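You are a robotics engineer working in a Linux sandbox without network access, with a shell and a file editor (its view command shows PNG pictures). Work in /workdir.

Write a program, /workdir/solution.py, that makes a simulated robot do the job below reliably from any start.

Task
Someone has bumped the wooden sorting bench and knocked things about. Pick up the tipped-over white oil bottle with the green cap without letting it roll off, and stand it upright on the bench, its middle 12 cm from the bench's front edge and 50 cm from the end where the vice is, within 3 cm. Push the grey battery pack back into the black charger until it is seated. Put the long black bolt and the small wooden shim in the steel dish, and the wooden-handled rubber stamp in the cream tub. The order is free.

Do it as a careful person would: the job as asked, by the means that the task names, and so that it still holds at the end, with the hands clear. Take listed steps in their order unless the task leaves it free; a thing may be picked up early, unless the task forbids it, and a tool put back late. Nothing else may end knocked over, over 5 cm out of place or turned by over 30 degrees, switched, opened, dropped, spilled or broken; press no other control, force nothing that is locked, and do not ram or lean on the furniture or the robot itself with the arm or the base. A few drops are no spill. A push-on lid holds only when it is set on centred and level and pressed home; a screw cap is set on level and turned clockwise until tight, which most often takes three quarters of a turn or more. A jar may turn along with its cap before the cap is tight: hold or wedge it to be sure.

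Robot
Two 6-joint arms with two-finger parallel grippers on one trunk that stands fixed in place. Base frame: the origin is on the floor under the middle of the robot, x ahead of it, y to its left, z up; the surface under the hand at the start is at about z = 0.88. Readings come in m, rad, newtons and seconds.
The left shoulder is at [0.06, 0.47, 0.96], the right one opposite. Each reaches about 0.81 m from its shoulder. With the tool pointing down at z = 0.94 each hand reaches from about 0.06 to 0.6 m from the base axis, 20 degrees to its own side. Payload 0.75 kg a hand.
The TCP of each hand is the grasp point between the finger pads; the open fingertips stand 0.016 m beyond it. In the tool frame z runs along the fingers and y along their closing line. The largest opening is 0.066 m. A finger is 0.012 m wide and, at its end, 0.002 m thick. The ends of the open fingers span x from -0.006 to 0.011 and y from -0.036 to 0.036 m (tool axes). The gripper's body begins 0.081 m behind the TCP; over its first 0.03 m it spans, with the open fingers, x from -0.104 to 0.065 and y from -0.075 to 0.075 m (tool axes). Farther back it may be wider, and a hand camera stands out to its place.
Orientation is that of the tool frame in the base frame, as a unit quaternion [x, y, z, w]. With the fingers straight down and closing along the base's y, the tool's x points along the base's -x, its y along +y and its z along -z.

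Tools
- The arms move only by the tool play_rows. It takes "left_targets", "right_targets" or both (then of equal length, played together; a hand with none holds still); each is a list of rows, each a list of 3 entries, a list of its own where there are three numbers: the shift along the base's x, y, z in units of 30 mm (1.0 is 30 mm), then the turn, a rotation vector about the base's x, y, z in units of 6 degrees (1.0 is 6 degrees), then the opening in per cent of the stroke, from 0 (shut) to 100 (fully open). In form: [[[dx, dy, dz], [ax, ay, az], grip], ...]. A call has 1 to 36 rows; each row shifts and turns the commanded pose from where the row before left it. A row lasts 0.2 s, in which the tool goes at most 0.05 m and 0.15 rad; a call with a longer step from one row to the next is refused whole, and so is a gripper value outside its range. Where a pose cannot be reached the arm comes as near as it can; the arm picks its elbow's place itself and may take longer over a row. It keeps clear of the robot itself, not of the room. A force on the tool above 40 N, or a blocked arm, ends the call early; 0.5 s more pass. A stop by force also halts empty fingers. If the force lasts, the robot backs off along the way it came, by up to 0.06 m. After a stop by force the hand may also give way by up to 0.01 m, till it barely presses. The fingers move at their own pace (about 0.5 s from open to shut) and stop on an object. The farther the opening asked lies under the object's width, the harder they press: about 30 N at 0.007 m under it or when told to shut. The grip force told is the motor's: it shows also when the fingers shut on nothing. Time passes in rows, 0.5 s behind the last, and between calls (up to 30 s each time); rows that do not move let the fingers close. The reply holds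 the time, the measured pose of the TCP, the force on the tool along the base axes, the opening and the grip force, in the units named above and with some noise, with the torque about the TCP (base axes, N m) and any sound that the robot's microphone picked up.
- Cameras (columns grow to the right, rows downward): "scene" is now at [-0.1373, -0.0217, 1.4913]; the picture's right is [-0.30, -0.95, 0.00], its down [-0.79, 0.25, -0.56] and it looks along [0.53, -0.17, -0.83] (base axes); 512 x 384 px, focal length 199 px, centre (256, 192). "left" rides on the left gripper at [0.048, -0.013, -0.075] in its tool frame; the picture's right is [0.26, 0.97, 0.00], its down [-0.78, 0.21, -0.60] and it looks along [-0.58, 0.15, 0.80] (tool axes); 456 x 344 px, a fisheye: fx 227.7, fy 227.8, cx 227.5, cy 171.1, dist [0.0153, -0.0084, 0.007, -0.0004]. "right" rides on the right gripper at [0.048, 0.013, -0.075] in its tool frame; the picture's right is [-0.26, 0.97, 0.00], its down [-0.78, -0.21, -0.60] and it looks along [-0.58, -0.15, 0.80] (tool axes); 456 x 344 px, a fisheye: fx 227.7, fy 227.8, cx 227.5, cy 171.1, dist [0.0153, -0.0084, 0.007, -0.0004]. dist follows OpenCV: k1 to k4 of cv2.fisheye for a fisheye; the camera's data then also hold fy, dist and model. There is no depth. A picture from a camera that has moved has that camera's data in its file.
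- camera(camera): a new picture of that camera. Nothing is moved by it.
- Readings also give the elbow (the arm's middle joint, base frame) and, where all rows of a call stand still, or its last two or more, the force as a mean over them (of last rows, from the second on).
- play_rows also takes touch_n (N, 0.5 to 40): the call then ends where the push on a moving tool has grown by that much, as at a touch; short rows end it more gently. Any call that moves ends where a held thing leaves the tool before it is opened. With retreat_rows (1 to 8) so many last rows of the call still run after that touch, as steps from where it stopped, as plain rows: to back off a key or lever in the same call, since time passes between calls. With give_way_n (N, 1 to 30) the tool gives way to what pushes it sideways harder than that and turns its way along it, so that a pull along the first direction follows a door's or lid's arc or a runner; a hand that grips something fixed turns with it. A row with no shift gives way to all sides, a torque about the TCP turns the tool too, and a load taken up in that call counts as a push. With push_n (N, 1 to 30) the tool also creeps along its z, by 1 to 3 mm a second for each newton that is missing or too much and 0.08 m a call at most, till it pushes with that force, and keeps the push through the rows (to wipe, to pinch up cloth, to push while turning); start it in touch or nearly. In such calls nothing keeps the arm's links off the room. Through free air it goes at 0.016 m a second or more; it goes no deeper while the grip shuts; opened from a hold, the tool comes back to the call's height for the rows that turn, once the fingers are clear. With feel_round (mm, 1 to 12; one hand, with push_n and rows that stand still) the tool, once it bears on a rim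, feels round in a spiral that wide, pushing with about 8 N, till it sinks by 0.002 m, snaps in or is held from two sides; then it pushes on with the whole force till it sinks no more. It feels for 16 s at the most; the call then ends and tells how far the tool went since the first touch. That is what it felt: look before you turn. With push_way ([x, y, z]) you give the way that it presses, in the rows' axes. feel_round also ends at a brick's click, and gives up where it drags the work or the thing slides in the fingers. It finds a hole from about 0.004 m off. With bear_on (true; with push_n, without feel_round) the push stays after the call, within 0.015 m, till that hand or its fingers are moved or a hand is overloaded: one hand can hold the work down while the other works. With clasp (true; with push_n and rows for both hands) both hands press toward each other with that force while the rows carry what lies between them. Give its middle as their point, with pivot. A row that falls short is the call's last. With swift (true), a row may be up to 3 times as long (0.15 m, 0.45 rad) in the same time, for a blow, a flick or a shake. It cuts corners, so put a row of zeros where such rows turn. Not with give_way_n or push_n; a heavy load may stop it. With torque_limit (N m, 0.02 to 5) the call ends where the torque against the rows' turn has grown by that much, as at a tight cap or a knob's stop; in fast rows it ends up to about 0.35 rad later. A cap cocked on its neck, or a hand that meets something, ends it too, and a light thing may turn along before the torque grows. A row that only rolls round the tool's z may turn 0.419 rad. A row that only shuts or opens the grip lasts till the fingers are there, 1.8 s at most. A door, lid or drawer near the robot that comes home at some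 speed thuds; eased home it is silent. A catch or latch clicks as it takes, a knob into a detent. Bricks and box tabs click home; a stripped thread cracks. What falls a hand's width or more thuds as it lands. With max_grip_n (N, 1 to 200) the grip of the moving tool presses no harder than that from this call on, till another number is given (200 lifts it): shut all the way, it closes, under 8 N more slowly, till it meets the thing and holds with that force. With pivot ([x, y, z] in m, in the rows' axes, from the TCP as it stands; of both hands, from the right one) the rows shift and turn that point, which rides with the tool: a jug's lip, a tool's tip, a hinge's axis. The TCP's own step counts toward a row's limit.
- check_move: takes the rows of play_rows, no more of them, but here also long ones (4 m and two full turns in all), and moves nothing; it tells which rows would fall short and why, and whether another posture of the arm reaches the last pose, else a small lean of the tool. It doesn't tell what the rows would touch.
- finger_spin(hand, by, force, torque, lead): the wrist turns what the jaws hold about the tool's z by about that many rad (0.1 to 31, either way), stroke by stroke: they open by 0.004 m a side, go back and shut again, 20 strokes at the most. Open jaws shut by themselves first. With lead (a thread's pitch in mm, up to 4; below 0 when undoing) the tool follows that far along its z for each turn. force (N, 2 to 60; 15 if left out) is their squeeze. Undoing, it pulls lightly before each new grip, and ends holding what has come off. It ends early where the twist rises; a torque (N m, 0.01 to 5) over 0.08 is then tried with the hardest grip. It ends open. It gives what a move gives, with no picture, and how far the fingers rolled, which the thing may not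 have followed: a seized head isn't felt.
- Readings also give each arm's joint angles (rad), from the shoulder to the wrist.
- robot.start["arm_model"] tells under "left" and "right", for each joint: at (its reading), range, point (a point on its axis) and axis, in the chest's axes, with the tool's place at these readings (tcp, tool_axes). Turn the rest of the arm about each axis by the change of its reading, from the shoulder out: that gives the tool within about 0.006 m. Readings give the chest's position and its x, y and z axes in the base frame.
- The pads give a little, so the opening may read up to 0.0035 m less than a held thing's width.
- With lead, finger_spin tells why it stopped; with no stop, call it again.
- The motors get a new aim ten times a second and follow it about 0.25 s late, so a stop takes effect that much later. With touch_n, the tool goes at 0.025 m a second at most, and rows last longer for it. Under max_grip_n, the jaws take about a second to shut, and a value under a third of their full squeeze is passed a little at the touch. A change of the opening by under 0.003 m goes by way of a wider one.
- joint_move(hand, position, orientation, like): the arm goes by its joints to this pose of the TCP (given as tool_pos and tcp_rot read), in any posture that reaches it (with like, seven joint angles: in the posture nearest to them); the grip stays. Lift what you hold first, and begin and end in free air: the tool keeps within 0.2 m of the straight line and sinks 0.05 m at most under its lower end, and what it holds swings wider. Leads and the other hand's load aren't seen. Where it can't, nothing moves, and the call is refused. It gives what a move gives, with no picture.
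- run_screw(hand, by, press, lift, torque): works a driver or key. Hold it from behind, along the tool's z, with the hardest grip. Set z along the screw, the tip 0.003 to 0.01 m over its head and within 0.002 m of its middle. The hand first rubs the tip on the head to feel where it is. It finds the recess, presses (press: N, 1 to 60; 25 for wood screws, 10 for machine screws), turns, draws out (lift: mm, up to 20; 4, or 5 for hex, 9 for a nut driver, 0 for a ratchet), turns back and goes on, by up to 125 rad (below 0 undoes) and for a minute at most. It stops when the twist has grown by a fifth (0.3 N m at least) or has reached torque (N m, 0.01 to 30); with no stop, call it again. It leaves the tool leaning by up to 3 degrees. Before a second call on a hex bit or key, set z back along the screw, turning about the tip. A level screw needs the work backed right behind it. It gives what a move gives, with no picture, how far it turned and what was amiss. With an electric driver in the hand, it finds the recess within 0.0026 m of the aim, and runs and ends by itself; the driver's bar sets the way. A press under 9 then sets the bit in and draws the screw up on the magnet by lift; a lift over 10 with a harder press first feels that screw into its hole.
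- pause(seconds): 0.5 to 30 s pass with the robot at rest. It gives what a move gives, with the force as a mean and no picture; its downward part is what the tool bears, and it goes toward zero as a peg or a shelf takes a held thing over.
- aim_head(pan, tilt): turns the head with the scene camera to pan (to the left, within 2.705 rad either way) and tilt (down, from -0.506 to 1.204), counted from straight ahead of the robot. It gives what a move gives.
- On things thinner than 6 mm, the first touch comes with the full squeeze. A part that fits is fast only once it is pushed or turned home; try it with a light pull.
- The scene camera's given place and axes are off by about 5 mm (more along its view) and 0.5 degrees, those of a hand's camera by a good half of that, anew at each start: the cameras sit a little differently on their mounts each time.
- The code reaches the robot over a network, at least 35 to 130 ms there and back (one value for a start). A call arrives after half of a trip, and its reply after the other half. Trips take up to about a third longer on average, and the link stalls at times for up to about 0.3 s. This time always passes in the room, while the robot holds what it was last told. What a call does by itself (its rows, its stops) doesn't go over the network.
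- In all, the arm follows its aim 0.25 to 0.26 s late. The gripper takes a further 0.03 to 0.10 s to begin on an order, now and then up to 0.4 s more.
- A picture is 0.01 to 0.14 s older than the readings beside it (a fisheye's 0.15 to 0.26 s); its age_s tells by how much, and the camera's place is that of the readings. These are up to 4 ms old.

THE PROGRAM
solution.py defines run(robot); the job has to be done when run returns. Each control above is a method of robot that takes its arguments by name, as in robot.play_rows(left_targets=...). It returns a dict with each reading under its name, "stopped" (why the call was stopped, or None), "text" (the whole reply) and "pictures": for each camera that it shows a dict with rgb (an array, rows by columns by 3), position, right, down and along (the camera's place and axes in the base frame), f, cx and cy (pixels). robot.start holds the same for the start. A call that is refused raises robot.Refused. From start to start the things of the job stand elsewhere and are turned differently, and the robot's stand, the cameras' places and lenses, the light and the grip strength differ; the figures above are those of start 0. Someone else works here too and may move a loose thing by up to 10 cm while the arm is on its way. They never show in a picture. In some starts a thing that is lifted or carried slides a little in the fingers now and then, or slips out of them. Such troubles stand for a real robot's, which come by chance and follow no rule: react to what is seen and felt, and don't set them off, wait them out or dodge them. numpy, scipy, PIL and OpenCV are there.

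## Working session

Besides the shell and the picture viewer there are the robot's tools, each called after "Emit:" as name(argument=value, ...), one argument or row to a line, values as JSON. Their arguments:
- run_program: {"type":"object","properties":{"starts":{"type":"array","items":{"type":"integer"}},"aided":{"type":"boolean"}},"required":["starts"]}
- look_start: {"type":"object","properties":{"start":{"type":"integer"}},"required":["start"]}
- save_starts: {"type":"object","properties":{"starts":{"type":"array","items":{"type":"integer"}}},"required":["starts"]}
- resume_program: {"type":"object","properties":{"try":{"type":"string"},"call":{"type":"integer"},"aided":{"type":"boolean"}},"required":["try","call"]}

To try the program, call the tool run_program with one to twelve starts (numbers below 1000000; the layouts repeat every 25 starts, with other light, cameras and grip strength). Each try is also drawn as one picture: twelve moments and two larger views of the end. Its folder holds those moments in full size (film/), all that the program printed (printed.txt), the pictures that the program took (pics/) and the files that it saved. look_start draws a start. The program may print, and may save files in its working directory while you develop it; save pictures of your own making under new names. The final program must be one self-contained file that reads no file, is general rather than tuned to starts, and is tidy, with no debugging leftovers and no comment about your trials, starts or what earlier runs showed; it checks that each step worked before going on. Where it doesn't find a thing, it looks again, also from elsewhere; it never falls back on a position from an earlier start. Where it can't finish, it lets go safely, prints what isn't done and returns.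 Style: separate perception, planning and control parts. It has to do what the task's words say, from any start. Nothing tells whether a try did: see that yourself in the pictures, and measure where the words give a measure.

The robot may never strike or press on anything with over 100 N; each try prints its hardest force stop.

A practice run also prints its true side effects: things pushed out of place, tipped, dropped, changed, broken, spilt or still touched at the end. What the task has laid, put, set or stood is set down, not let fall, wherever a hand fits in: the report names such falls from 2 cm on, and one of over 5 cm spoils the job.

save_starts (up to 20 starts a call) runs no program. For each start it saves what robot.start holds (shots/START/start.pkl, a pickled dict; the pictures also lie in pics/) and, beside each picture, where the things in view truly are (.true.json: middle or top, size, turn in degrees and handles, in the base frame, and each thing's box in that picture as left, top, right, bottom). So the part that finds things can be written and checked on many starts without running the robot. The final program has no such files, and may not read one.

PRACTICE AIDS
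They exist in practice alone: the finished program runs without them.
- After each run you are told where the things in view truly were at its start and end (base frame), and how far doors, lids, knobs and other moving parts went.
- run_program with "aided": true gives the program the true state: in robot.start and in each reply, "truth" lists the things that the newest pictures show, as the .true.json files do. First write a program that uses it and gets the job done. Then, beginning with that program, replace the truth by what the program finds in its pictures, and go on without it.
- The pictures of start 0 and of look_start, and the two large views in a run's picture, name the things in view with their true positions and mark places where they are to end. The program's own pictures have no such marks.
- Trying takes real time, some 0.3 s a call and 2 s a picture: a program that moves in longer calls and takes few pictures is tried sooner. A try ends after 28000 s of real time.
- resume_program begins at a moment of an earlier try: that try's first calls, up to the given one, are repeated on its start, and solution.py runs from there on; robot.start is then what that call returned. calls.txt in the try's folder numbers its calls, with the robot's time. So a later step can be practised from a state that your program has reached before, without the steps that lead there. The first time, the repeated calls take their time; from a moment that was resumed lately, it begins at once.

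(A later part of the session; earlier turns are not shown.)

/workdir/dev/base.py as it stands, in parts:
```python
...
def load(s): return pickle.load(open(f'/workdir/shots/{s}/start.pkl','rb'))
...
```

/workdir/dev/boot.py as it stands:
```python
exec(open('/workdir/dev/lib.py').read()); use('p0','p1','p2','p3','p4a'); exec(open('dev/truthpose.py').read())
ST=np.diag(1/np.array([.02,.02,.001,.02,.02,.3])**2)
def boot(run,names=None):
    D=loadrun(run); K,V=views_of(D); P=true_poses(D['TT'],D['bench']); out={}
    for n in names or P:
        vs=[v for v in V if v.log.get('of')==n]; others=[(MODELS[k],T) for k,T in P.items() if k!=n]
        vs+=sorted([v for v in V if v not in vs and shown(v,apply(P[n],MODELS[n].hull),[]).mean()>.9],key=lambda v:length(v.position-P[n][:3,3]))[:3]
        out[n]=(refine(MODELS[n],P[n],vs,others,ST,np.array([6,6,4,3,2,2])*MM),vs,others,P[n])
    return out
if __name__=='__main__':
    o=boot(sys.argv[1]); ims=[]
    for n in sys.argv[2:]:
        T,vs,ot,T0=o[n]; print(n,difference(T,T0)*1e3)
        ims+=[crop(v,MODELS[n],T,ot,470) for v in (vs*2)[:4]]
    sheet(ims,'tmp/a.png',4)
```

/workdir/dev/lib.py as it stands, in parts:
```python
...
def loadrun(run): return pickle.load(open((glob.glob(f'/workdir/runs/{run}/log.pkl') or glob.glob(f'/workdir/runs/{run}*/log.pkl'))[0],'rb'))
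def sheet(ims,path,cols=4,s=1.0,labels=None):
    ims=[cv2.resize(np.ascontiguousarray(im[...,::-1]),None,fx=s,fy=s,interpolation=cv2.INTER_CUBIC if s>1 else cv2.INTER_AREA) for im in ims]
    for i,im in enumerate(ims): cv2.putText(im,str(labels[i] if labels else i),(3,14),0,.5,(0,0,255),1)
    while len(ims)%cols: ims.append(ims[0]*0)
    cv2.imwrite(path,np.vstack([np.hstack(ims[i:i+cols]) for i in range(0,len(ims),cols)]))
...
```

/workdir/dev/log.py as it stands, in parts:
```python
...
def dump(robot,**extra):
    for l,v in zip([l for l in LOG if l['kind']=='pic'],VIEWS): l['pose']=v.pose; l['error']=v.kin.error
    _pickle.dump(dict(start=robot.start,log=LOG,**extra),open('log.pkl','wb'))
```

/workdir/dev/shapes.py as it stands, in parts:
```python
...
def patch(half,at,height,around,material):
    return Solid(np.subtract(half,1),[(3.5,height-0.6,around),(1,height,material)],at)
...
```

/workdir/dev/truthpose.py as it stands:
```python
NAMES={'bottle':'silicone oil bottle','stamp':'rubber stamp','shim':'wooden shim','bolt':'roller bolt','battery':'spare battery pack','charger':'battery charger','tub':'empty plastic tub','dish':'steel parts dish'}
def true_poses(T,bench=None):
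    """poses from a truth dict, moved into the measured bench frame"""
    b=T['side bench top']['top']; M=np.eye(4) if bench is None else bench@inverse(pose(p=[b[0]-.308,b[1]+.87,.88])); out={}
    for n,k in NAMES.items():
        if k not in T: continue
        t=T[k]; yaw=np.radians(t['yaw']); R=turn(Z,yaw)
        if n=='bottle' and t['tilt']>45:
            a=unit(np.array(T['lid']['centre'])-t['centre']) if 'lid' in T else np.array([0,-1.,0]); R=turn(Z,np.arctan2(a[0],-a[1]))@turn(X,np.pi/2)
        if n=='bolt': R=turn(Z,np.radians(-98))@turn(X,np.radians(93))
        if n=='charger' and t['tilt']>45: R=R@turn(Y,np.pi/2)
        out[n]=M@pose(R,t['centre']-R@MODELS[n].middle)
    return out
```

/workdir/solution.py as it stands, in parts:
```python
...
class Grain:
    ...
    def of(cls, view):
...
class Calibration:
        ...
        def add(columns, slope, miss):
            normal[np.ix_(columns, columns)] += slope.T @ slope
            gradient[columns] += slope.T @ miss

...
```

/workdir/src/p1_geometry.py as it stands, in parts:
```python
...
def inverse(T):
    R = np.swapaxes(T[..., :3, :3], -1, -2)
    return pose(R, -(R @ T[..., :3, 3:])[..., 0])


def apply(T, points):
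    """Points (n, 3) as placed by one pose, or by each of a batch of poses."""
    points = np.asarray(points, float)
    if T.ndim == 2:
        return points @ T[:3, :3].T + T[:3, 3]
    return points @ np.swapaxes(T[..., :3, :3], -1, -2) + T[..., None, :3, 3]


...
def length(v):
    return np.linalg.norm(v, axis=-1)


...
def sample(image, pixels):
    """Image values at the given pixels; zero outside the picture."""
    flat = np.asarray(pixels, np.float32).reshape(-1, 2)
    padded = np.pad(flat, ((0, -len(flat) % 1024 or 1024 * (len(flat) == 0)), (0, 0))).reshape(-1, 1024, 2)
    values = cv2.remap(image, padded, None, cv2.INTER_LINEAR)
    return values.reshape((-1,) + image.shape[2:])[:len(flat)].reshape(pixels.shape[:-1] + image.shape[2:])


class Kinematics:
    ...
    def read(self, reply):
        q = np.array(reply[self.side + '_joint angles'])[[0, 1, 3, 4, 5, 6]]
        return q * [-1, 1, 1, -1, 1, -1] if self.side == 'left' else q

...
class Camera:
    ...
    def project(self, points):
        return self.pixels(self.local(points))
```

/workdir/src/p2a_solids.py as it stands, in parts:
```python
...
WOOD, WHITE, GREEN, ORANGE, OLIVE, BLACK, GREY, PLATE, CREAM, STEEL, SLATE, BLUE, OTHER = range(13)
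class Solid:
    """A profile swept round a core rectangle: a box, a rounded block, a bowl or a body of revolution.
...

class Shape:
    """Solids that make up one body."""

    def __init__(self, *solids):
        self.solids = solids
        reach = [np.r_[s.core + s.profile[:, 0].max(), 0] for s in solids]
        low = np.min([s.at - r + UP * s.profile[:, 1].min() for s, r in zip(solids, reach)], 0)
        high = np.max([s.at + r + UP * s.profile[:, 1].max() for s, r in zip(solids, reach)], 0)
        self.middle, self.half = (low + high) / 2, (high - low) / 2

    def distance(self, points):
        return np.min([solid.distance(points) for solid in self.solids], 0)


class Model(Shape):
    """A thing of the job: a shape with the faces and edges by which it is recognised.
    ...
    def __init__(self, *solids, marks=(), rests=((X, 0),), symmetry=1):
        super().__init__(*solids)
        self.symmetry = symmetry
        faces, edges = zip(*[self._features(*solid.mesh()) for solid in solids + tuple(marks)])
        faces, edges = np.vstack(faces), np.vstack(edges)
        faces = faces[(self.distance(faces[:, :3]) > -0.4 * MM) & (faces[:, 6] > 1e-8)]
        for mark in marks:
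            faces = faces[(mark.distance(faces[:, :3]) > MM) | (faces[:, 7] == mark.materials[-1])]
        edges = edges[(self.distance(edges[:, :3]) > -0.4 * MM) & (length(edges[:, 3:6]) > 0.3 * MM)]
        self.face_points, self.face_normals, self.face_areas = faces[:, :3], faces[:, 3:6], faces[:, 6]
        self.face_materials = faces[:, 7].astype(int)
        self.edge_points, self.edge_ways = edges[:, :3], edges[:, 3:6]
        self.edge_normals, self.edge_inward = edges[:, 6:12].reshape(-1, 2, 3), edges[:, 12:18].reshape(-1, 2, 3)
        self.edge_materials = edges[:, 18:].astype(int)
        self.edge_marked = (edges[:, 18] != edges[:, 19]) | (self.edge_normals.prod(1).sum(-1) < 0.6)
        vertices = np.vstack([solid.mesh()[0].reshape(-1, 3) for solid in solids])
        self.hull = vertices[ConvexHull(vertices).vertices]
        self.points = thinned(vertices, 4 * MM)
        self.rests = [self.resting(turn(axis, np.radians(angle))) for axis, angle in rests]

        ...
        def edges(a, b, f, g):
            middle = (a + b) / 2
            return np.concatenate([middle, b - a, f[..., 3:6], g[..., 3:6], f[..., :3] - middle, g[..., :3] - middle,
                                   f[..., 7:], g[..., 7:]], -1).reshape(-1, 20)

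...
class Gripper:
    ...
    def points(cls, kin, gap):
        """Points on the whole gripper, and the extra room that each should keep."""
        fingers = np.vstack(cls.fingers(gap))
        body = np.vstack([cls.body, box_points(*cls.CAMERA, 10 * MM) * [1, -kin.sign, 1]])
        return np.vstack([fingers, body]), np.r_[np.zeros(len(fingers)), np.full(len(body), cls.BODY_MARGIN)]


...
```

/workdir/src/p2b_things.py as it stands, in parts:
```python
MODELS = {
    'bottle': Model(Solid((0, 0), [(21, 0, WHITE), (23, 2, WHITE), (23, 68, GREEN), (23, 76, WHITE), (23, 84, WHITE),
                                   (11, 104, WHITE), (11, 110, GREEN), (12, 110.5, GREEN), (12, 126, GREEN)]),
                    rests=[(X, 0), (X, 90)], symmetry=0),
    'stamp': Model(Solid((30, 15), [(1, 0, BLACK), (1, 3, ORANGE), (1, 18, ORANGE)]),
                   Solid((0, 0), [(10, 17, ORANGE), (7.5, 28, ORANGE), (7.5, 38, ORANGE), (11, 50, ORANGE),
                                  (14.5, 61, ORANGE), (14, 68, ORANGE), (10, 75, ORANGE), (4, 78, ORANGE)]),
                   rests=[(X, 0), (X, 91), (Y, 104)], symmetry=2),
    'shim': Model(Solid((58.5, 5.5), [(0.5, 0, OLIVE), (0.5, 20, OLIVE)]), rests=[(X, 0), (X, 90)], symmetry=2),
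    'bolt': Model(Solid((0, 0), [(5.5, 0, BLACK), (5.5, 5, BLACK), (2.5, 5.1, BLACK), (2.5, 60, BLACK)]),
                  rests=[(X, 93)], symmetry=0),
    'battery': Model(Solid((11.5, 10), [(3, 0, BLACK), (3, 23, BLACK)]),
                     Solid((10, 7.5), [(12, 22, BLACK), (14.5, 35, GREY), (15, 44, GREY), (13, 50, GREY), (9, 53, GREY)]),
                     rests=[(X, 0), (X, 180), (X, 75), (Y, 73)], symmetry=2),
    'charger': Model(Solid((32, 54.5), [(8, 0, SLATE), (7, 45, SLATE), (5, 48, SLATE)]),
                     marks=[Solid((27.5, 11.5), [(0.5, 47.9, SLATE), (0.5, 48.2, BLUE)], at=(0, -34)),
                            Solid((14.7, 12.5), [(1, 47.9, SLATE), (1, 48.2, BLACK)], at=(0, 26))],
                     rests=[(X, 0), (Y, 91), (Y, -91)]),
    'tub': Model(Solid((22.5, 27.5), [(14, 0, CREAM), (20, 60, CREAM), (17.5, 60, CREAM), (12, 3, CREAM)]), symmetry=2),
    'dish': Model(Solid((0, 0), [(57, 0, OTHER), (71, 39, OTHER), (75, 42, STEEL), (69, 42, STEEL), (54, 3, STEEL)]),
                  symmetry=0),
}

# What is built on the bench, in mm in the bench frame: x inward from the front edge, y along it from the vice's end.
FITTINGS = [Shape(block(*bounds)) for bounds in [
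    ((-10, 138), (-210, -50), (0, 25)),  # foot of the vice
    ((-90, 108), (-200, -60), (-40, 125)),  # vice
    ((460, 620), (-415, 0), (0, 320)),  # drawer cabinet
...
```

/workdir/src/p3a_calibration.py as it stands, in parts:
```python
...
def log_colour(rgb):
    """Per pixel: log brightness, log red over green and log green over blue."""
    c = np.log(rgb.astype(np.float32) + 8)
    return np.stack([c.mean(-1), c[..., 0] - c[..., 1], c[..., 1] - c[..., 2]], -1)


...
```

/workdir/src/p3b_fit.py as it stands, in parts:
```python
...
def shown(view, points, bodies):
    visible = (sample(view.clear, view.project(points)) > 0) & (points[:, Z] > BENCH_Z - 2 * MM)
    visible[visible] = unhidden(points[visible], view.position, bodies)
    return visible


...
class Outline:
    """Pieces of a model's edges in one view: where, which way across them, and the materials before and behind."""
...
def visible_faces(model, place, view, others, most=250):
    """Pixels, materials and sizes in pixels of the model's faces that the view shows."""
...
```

View /workdir/tmp/a.png

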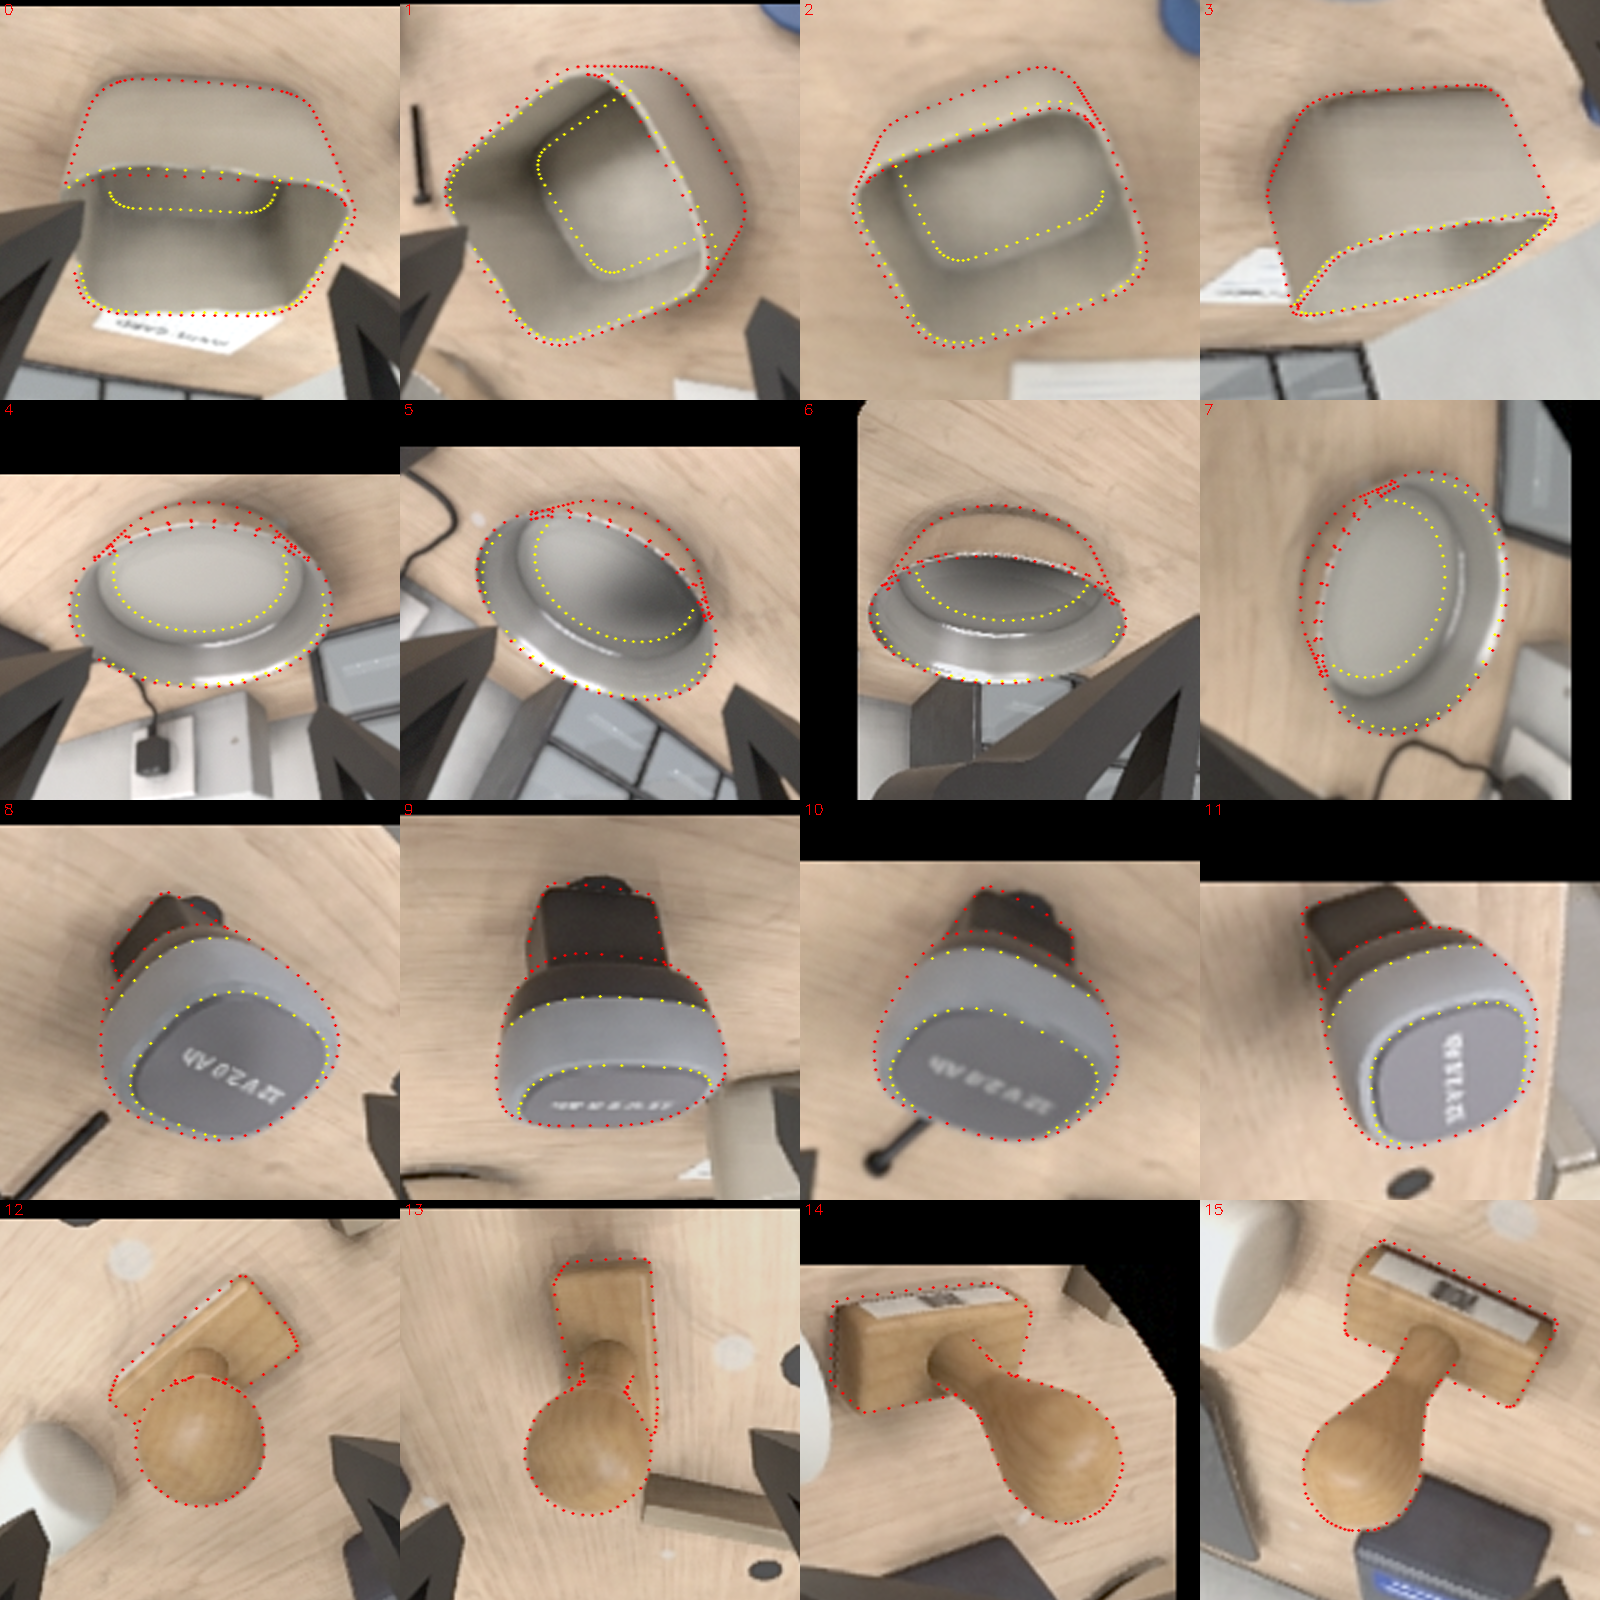

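```bash
cd /workdir; python3 - <<'E'
s=open('src/p2b_things.py').read()
j=s.index('# What is built')
s='''MODELS = {
    'bottle': Model(Solid((0, 0), [(19, 0, WHITE), (22.8, 2.5, WHITE), (22.8, 65.3, GREEN), (22.8, 75.1, WHITE),
                                   (22.8, 80.2, WHITE), (18, 88.7, WHITE), (8.7, 103.7, WHITE), (8.7, 107.8, GREEN),
                                   (11.7, 110.4, GREEN), (11.7, 126.1, GREEN)]),
                    rests=[(X, 0), (X, 90)], symmetry=0),
    'stamp': Model(Solid((27.3, 11.2), [(2.5, 0, ORANGE), (2.5, 16, ORANGE), (1, 17.5, ORANGE)]),
                   Solid((0, 0), [(8.6, 17, ORANGE), (6.9, 27, ORANGE), (7.5, 37, ORANGE), (12.4, 49, ORANGE),
                                  (15.6, 58, ORANGE), (15.4, 65, ORANGE), (11.2, 72, ORANGE), (5, 75.8, ORANGE)]),
                   rests=[(X, 0), (X, 88), (Y, 108)], symmetry=2),
    'shim': Model(Solid((58.4, 5.4), [(0.5, 0, OLIVE), (0.5, 19.6, OLIVE)]), rests=[(X, 0), (X, 90)], symmetry=2),
    'bolt': Model(Solid((0, 0), [(6, 0, BLACK), (6, 4.4, BLACK), (2.7, 4.4, BLACK), (2.7, 59.4, BLACK)]),
                  rests=[(X, 93.4)], symmetry=0),
    'battery': Model(Solid((10.9, 9.5), [(2.8, 0, BLACK), (2.8, 24, BLACK)]),
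                     Solid((6.9, 4.3), [(11.8, 23.8, BLACK), (15.9, 29.4, BLACK), (17.9, 38.6, GREY), (18.6, 45, GREY),
                                        (17.6, 50.1, GREY), (14, 52.2, PLATE)]),
                     rests=[(X, 0), (X, 180), (X, 75), (Y, 74)], symmetry=2),
    'charger': Model(Solid((32.8, 56), [(5.5, 0, SLATE), (6.5, 42.5, SLATE), (2.3, 47.2, SLATE)]),
                     marks=[patch((28.2, 12.1), (0, -40.3), 47.2, SLATE, BLUE),
                            patch((16, 14.1), (0, 20), 47.2, SLATE, BLACK)],
                     rests=[(X, 0), (Y, 91), (Y, -91)]),
    'tub': Model(Solid((22.4, 27.4), [(14.1, 0, CREAM), (17.8, 7.5, CREAM), (19.8, 58.5, CREAM), (17.3, 58.5, CREAM),
                                      (15, 3, CREAM)]), symmetry=2),
    'dish': Model(Solid((0, 0), [(60, 0, OTHER), (66, 8, OTHER), (72.5, 38, OTHER), (74.5, 40.5, STEEL),
                                 (70.5, 40.5, STEEL), (63.5, 9, STEEL), (58, 3, STEEL)]), symmetry=0),
}

'''+s[j:]
open('src/p2b_things.py','w').write(s)
s=open('src/p2a_solids.py').read()
s=s.replace('''class Shape:''','''def patch(half, at, height, around, material):
    """A flat rectangle of another material on a top face, in mm."""
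    return Solid(np.subtract(half, 1), [(3.5, height - 0.6, around), (1, height, material)], at)


class Shape:''')
s=s.replace("        self.edge_marked = (edges[:, 18] != edges[:, 19]) | (self.edge_normals.prod(1).sum(-1) < 0.6)\n","""        ridge = (self.edge_normals.prod(1).sum(-1) < 0.6) & ((self.edge_inward[:, 0] * self.edge_normals[:, 1]).sum(-1) < 0)
        self.edge_marked = ridge | (edges[:, 18] != edges[:, 19])
""")
open('src/p2a_solids.py','w').write(s)
E
cat > dev/colours.py <<'E'
exec(open('/workdir/dev/boot.py').read().split("if __name__")[0])
C={};FIT={}
for i in range(12):
    run='007_start%d'%i; o=boot(run); FIT[run]={n:o[n][0] for n in o}; seen=set()
    for n,(T,vs,ot,_) in o.items():
        if n=='charger' and i in (4,10,11): continue
        for v in vs:
            if n=='tub' and i==1 and v.log.get('of')!='tub': continue
            px,mat,size,_=visible_faces(MODELS[n],T,v,ot,600)
            ol=Outline.of(MODELS[n],T,v,ot)
            if len(px)<5 or len(ol.points)<3: continue
            d=length(px[:,None]-v.project(ol.points[ol.materials[:,0]!=ol.materials[:,1]])).min(1); k=d>(1.5 if n in('bolt',) else 2.5)
            if not k.any(): continue
            c=log_colour(sample(cv2.GaussianBlur(v.levelled,(0,0),.7),px[k])); w=size[k]/size[k].sum()
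            for m in set(mat[k]): C.setdefault((n,m),[]).append(np.c_[c,w][mat[k]==m])
            if id(v) not in seen:
                seen.add(id(v)); P=apply(T,MODELS[n].middle)*[1,1,0]+np.random.uniform([-.1,-.1,.88],[.1,.1,.88],(600,3))
                b=apply(inverse(loadrun(run)['bench']) if 0 else np.eye(4),P); k=shown(v,P,ot+[(MODELS[n],T)])
                if k.any(): c=log_colour(sample(cv2.GaussianBlur(v.levelled,(0,0),.7),v.project(P[k]))); C.setdefault(('bench',0),[]).append(np.c_[c,np.full(len(c),1/600)])
pickle.dump(({k:np.vstack(v) for k,v in C.items()},FIT),open('tmp/colours.pkl','wb'))
E
python3 dev/colours.py; python3 - <<'E'
exec(open('/workdir/dev/lib.py').read())
C,_=pickle.load(open('tmp/colours.pkl','rb')); N='WOOD WHITE GREEN ORANGE OLIVE BLACK GREY PLATE CREAM STEEL SLATE BLUE'.split()
cols=[(0,200,255),(200,200,200),(0,200,0),(255,128,0),(128,128,0),(0,0,0),(255,0,255),(128,0,128),(255,0,0),(0,128,128),(90,90,160),(0,0,255)]
ims=[np.full((800,630,3),255,np.uint8) for _ in range(3)]; rng=np.random.default_rng(0)
pts=[]
for (n,m),a in C.items():
    s=a[rng.choice(len(a),1500,p=a[:,3]/a[:,3].sum())]; print(n,N[m],np.percentile(s[:,:3],[5,50,95],axis=0).T.round(2).tolist()); pts+=[(p,m) for p in s]
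for i in rng.permutation(len(pts)):
    p,m=pts[i]
    for im,(x,y) in zip(ims,[((p[1]+.3)*800,(5.7-p[0])*280),((p[2]+.3)*700,(5.7-p[0])*280),((p[1]+.3)*800,(.65-p[2])*800)]): cv2.circle(im,(int(x),int(y)),1,cols[m],-1)
for m,n in enumerate(N): cv2.putText(ims[0],n,(5,40+18*m),0,.5,cols[m],2)
sheet(ims,'tmp/a.png',3,labels=['L vs rg','L vs gb','gb vs rg'])
E
```

```text
bottle WHITE [[4.82, 5.37, 5.54], [-0.01, 0.02, 0.11], [-0.01, 0.05, 0.14]]
bottle GREEN [[4.32, 4.58, 4.87], [-0.6, -0.46, -0.18], [0.13, 0.26, 0.32]]
bench WOOD [[4.55, 5.12, 5.29], [0.03, 0.16, 0.19], [0.05, 0.18, 0.21]]
stamp ORANGE [[4.29, 4.76, 5.02], [0.21, 0.28, 0.35], [0.26, 0.4, 0.48]]
shim OLIVE [[3.97, 4.75, 4.94], [0.12, 0.14, 0.24], [0.17, 0.19, 0.31]]
bolt BLACK [[2.9, 3.47, 4.41], [0.01, 0.11, 0.23], [-0.03, 0.08, 0.23]]
battery GREY [[4.44, 4.84, 5.11], [-0.03, 0.0, 0.08], [-0.06, -0.03, 0.07]]
battery PLATE [[4.53, 4.85, 5.16], [0.0, 0.02, 0.03], [-0.07, -0.05, -0.03]]
battery BLACK [[3.22, 3.54, 3.94], [0.11, 0.16, 0.21], [0.07, 0.15, 0.23]]
charger SLATE [[3.7, 4.16, 4.52], [-0.04, 0.0, 0.13], [-0.13, -0.07, 0.06]]
charger BLUE [[4.37, 4.75, 5.2], [-0.27, -0.17, -0.07], [-0.7, -0.5, -0.24]]
charger BLACK [[2.57, 3.06, 3.55], [-0.14, -0.08, -0.02], [-0.25, -0.2, -0.1]]
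tub CREAM [[4.09, 4.75, 5.12], [0.05, 0.07, 0.13], [0.08, 0.12, 0.19]]
dish STEEL [[4.34, 4.79, 5.22], [0.0, 0.02, 0.05], [0.01, 0.05, 0.09]]
```

```bash
cd /workdir && ls -la . src dev tmp | head -100 && wc -l src/* dev/*
```

```text
.:
total 92
drwxr-xr-x  9 agent agent  4096 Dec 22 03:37 .
drwxr-xr-x 22 root  root   4096 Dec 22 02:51 ..
drwxr-xr-x  2 agent agent  4096 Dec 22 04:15 dev
drwxr-xr-x  2 agent agent  4096 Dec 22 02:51 pics
drwxr-xr-x 21 agent agent  4096 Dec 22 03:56 runs
drwxr-xr-x 42 agent agent  4096 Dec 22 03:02 shots
-rw-r--r--  1 agent agent 51826 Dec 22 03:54 solution.py
drwxr-xr-x  2 agent agent  4096 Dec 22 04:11 src
drwxr-xr-x  3 agent agent  4096 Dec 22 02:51 start0
drwxr-xr-x  2 agent agent  4096 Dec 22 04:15 tmp
-rw-r--r--  1 agent agent   196 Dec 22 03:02 tools_view.py

dev:
total 128
drwxr-xr-x 2 agent agent 4096 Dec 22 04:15 .
drwxr-xr-x 9 agent agent 4096 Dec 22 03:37 ..
-rw-r--r-- 1 agent agent 1167 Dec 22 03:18 an1.py
-rw-r--r-- 1 agent agent 2840 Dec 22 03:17 an2.py
-rw-r--r-- 1 agent agent  636 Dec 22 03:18 an3.py
-rw-r--r-- 1 agent agent 1215 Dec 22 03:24 an4.py
-rw-r--r-- 1 agent agent 1007 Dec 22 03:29 an5.py
-rw-r--r-- 1 agent agent  971 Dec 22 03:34 an6.py
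-rw-r--r-- 1 agent agent 6266 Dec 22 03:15 ba0.py
-rw-r--r-- 1 agent agent 2118 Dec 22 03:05 base.py
-rw-r--r-- 1 agent agent  885 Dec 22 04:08 boot.py
-rw-r--r-- 1 agent agent   99 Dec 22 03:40 build.py
-rw-r--r-- 1 agent agent 2387 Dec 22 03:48 carve.py
-rw-r--r-- 1 agent agent 1410 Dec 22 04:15 colours.py
-rw-r--r-- 1 agent agent 3215 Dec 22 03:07 core0.py
-rw-r--r-- 1 agent agent  502 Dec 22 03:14 data.py
-rw-r--r-- 1 agent agent 1282 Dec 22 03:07 ex1.py
-rw-r--r-- 1 agent agent 1590 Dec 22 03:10 ex2.py
-rw-r--r-- 1 agent agent  908 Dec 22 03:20 ex3.py
-rw-r--r-- 1 agent agent 1924 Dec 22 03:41 ex4.py
-rw-r--r-- 1 agent agent 1917 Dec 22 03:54 ex5.py
-rw-r--r-- 1 agent agent 2191 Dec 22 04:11 lib.py
-rw-r--r-- 1 agent agent  870 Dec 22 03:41 log.py
-rw-r--r-- 1 agent agent 1826 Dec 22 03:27 meas.py
-rw-r--r-- 1 agent agent  516 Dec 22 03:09 mont.py
-rw-r--r-- 1 agent agent 4603 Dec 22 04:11 shapes.py
-rw-r--r-- 1 agent agent 1271 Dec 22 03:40 t1.py
-rw-r--r-- 1 agent agent  473 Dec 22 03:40 tmp_models.py
-rw-r--r-- 1 agent agent 2407 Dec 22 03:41 tmp_plan.py
-rw-r--r-- 1 agent agent  953 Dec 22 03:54 truthpose.py

src:
total 84
drwxr-xr-x 2 agent agent  4096 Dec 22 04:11 .
drwxr-xr-x 9 agent agent  4096 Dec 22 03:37 ..
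-rw-r--r-- 1 agent agent   492 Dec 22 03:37 p0_head.py
-rw-r--r-- 1 agent agent  8482 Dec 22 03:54 p1_geometry.py
-rw-r--r-- 1 agent agent 10574 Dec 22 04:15 p2a_solids.py
-rw-r--r-- 1 agent agent  2787 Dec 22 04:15 p2b_things.py
-rw-r--r-- 1 agent agent 14441 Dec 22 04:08 p3a_calibration.py
-rw-r--r-- 1 agent agent  6278 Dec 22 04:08 p3b_fit.py
-rw-r--r-- 1 agent agent  8343 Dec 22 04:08 p4a_paths.py
-rw-r--r-- 1 agent agent  4193 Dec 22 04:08 p5_control.py

tmp:
total 121960
drwxr-xr-x 2 agent agent     4096 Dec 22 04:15 .
drwxr-xr-x 9 agent agent     4096 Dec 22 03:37 ..
-rw-r--r-- 1 agent agent   235683 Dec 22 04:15 a.png
-rw-r--r-- 1 agent agent  2320154 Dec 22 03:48 b.png
-rw-r--r-- 1 agent agent 90554268 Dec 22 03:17 ba0.pkl
-rw-r--r-- 1 agent agent  7423848 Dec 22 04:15 colours.pkl
-rw-r--r-- 1 agent agent  3096597 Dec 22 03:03 m0.png
-rw-r--r-- 1 agent agent  3093460 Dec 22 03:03 m1.png
-rw-r--r-- 1 agent agent  3113800 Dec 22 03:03 m2.png
-rw-r--r-- 1 agent agent  5152128 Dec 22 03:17 map.npy
-rw-r--r-- 1 agent agent     1204 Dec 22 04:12 o1.txt
-rw-r--r-- 1 agent agent     1232 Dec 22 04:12 o2.txt
-rw-r--r-- 1 agent agent      362 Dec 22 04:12 shape_battery.pkl
-rw-r--r-- 1 agent agent      159 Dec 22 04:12 shape_bolt.pkl
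-rw-r--r-- 1 agent agent      340 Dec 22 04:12 shape_bottle.pkl
-rw-r--r-- 1 agent agent      324 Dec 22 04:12 shape_charger.pkl
-rw-r--r-- 1 agent agent      164 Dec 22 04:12 shape_dish.pkl
-rw-r--r-- 1 agent agent      116 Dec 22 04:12 shape_shim.pkl
-rw-r--r-- 1 agent agent      396 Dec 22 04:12 shape_stamp.pkl
-rw-r--r-- 1 agent agent      155 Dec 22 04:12 shape_tub.pkl
-rw-r--r-- 1 agent agent  9828128 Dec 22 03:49 vox.npy
    14 src/p0_head.py
   205 src/p1_geometry.py
   196 src/p2a_solids.py
    38 src/p2b_things.py
   284 src/p3a_calibration.py
   108 src/p3b_fit.py
   150 src/p4a_paths.py
    90 src/p5_control.py
    19 dev/an1.py
    42 dev/an2.py
     7 dev/an3.py
    24 dev/an4.py
    21 dev/an5.py
    14 dev/an6.py
    96 dev/ba0.py
    41 dev/base.py
    15 dev/boot.py
     2 dev/build.py
    36 dev/carve.py
    20 dev/colours.py
    52 dev/core0.py
    12 dev/data.py
    30 dev/ex1.py
    30 dev/ex2.py
    19 dev/ex3.py
    36 dev/ex4.py
    37 dev/ex5.py
    35 dev/lib.py
    14 dev/log.py
    23 dev/meas.py
     9 dev/mont.py
    65 dev/shapes.py
    18 dev/t1.py
     8 dev/tmp_models.py
    44 dev/tmp_plan.py
    13 dev/truthpose.py
  1867 total
```

```bash
cd /workdir && cat src/p0* src/p1*
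```

```text
"""Tidy the sorting bench: stand the oil bottle up, seat the battery, put three loose things away.

The file has five parts: geometry, models, perception, planning and control, and then the job.
Lengths are in metres and angles in radians unless a name says otherwise; poses are 4 x 4 matrices.
"""
import itertools
from dataclasses import dataclass, field

import cv2
import numpy as np
from scipy.spatial import ConvexHull
from scipy.spatial.transform import Rotation

cv2.setNumThreads(1)
# ======================================================================================
# Geometry
# ======================================================================================

X, Y, Z = 0, 1, 2
UP = np.array([0.0, 0.0, 1.0])


def turn(axis, angle):
    """Rotation matrices about a coordinate axis; the angle may be an array."""
    i, j = (axis + 1) % 3, (axis + 2) % 3
    R = np.zeros(np.shape(angle) + (3, 3))
    R[..., axis, axis] = 1
    R[..., i, i] = R[..., j, j] = np.cos(angle)
    R[..., j, i] = np.sin(angle)
    R[..., i, j] = -np.sin(angle)
    return R


def pose(R=np.eye(3), p=(0, 0, 0)):
    R, p = np.asarray(R, float), np.asarray(p, float)
    T = np.zeros(np.broadcast_shapes(R.shape[:-2], p.shape[:-1]) + (4, 4))
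    T[..., :3, :3], T[..., :3, 3], T[..., 3, 3] = R, p, 1
    return T


def inverse(T):
    R = np.swapaxes(T[..., :3, :3], -1, -2)
    return pose(R, -(R @ T[..., :3, 3:])[..., 0])


def apply(T, points):
    """Points (n, 3) as placed by one pose, or by each of a batch of poses."""
    points = np.asarray(points, float)
    if T.ndim == 2:
        return points @ T[:3, :3].T + T[:3, 3]
    return points @ np.swapaxes(T[..., :3, :3], -1, -2) + T[..., None, :3, 3]


def shifted(T, shift):
    return pose(T[..., :3, :3], T[..., :3, 3] + shift)


def nudged(T, step):
    """The pose shifted by step[:3] and turned about its own origin by the rotation vector step[3:]."""
    step = np.asarray(step, float)
    return pose(Rotation.from_rotvec(step[..., 3:]).as_matrix() @ T[..., :3, :3], T[..., :3, 3] + step[..., :3])


def difference(A, B):
    """The step that nudges B into A."""
    R = A[..., :3, :3] @ np.swapaxes(B[..., :3, :3], -1, -2)
    return np.concatenate([A[..., :3, 3] - B[..., :3, 3], Rotation.from_matrix(R).as_rotvec()], -1)


def length(v):
    return np.linalg.norm(v, axis=-1)


def unit(v):
    return v / (length(v)[..., None] + 1e-12)


def attitude(heading, tilt, roll=0.0):
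    """Tool axes for fingers that point down, leant outward by tilt and sideways by roll."""
    return turn(Z, heading) @ turn(Y, np.pi - np.asarray(tilt)) @ turn(X, roll)


def grid(*axes):
    """Every combination of the given values, as one flat array for each axis."""
    return [a.ravel() for a in np.meshgrid(*axes, indexing='ij')]


def sample(image, pixels):
    """Image values at the given pixels; zero outside the picture."""
    flat = np.asarray(pixels, np.float32).reshape(-1, 2)
    padded = np.pad(flat, ((0, -len(flat) % 1024 or 1024 * (len(flat) == 0)), (0, 0))).reshape(-1, 1024, 2)
    values = cv2.remap(image, padded, None, cv2.INTER_LINEAR)
    return values.reshape((-1,) + image.shape[2:])[:len(flat)].reshape(pixels.shape[:-1] + image.shape[2:])


class Kinematics:
    """One arm's joint readings, and where they truly put its tool and its camera.

    error holds what calibration finds: six joint offsets, then a nudge of the camera on its mount,
    then a nudge of the shoulder.
    """

    LOW = np.array([-3.05, -1.81, 0.20, -3.05, -1.83, -3.05])
    HIGH = np.array([3.05, 1.22, 3.10, 3.05, 2.19, 3.05])
    UPPER_ARM, FOREARM, HAND = np.array([0.06, 0, 0.3]), 0.3, 0.2
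    ERROR_SPREAD = np.array([0.04, 0.02, 0.02, 0.06, 0.03, 0.06] + [0.003] * 3 + [0.005] * 3
                            + [0.003] * 3 + [0.005] * 3)

    def __init__(self, side, start):
        self.side = side
        self.sign = 1 if side == 'left' else -1
        self.shoulder = np.array([0.06, 0.47 * self.sign, 0.96])
        self.error = np.zeros(18)
        self.mount = inverse(self.nominal(self.read(start))) @ given_pose(start['pictures'][side])

    def read(self, reply):
        q = np.array(reply[self.side + '_joint angles'])[[0, 1, 3, 4, 5, 6]]
        return q * [-1, 1, 1, -1, 1, -1] if self.side == 'left' else q

    def links(self, q):
        """Elbow, wrist and tool pose, counted from the shoulder."""
        R = turn(Z, q[..., 0]) @ turn(Y, q[..., 1])
        elbow = R @ self.UPPER_ARM
        R = R @ turn(Y, q[..., 2])
        wrist = elbow + self.FOREARM * R[..., Z]
        R = R @ turn(Z, q[..., 3]) @ turn(Y, q[..., 4]) @ turn(Z, q[..., 5])
        return elbow, wrist, pose(R, wrist + self.HAND * R[..., Z])

    def spine(self, q):
        """Centres and radii of spheres that hold the upper arm and the forearm."""
        q = q + self.error[:6]
        elbow, wrist, _ = self.links(q)
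        knee = (turn(Z, q[..., 0]) @ turn(Y, q[..., 1]))[..., Z] * self.UPPER_ARM[Z]
        centres = np.concatenate([np.linspace(0.3 * knee, knee, 10, axis=-2), np.linspace(elbow, wrist, 13, axis=-2)], -2)
        return centres + self.shoulder, np.r_[[0.022] * 9, 0.03, [0.032] * 13]

    def base(self, error):
        return nudged(pose(p=self.shoulder), error[12:])

    def nominal(self, q):
        """The tool's pose as the robot itself reckons it."""
        return shifted(self.links(q)[2], self.shoulder)

    def tool(self, q, error=None):
        error = self.error if error is None else error
        return self.base(error) @ self.links(q + error[:6])[2]

    def lens(self, error=None):
        """The camera's pose in the tool frame."""
        return nudged(self.mount, (self.error if error is None else error)[6:12])

    def camera(self, q, error=None):
        return self.tool(q, error) @ self.lens(error)

    def joints(self, T, reach=None):
        """Readings that bring the tool to T: NaN where it is out of reach.

        With reach, a wrist that would lie farther than that from the shoulder is drawn in instead.
        """
        T = inverse(self.base(self.error)) @ T
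        R = T[..., :3, :3]
        wrist = T[..., :3, 3] - self.HAND * R[..., Z]
        out, up = np.hypot(wrist[..., X], wrist[..., Y]), wrist[..., Z]
        if reach is not None:
            out = np.minimum(out, np.sqrt(np.maximum(reach ** 2 - up ** 2, 0)))
        a, b, crank = length(self.UPPER_ARM), self.FOREARM, np.arctan2(*self.UPPER_ARM[[X, Z]])
        cosine = (out ** 2 + up ** 2 - a * a - b * b) / (2 * a * b)
        bend = np.arccos(np.clip(cosine, -1, 1))
        waist = np.arctan2(wrist[..., Y], wrist[..., X])
        shoulder = np.arctan2(out, up) - np.arctan2(b * np.sin(bend), a + b * np.cos(bend)) - crank
        M = np.swapaxes(turn(Z, waist) @ turn(Y, shoulder + bend + crank), -1, -2) @ R
        q = np.stack([waist, shoulder, bend + crank, np.arctan2(M[..., 1, 2], M[..., 0, 2]),
                      np.arccos(np.clip(M[..., 2, 2], -1, 1)), np.arctan2(M[..., 2, 1], -M[..., 2, 0])], -1)
        return np.where((np.abs(cosine) <= 1)[..., None], q - self.error[:6], np.nan)

    def freedom(self, q):
        """How far a posture is from joint limits, a straight elbow and a straight wrist; below 0 it is unfit."""
        margins = np.concatenate([q - self.LOW - 0.08, self.HIGH - 0.08 - q, q[..., 2:3] - 0.42,
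                                  q[..., 4:5] - 0.25, 1.75 - np.abs(q[..., 3:4])], -1)
        return np.nan_to_num(margins.min(-1), nan=-1.0)

    def bearing(self, point):
        return np.arctan2(point[..., Y] - self.shoulder[Y], point[..., X] - self.shoulder[X])


def given_pose(picture):
    """The camera pose that comes with a picture."""
    u, _, vt = np.linalg.svd(np.array([picture['right'], picture['down'], picture['along']], float).T)
    return pose(u @ vt, picture['position'])


class Camera:
    """A pinhole or fisheye lens at a pose."""

    def __init__(self, picture, place):
        self.pose = place
        self.focal = np.array([picture['f'], picture.get('fy', picture['f'])], float)
        self.centre = np.array([picture['cx'], picture['cy']], float)
        self.fisheye = picture.get('dist')
        self.size = np.array(picture['rgb'].shape[1::-1])

    @property
    def position(self):
        return self.pose[:3, 3]

    def pixels(self, local):
        """Pixels of points given in the camera's own axes."""
        if self.fisheye is None:
            return local[..., :2] / np.maximum(local[..., 2:], 1e-6) * self.focal + self.centre
        off = np.hypot(local[..., 0], local[..., 1]) + 1e-12
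        angle = np.arctan2(off, local[..., 2])
        stretch = 1 + angle ** 2 * np.polyval(self.fisheye[::-1], np.minimum(angle, 1.5) ** 2)
        return local[..., :2] * (angle * stretch / off)[..., None] * self.focal + self.centre

    def local(self, points):
        return (points - self.position) @ self.pose[:3, :3]

    def project(self, points):
        return self.pixels(self.local(points))
```

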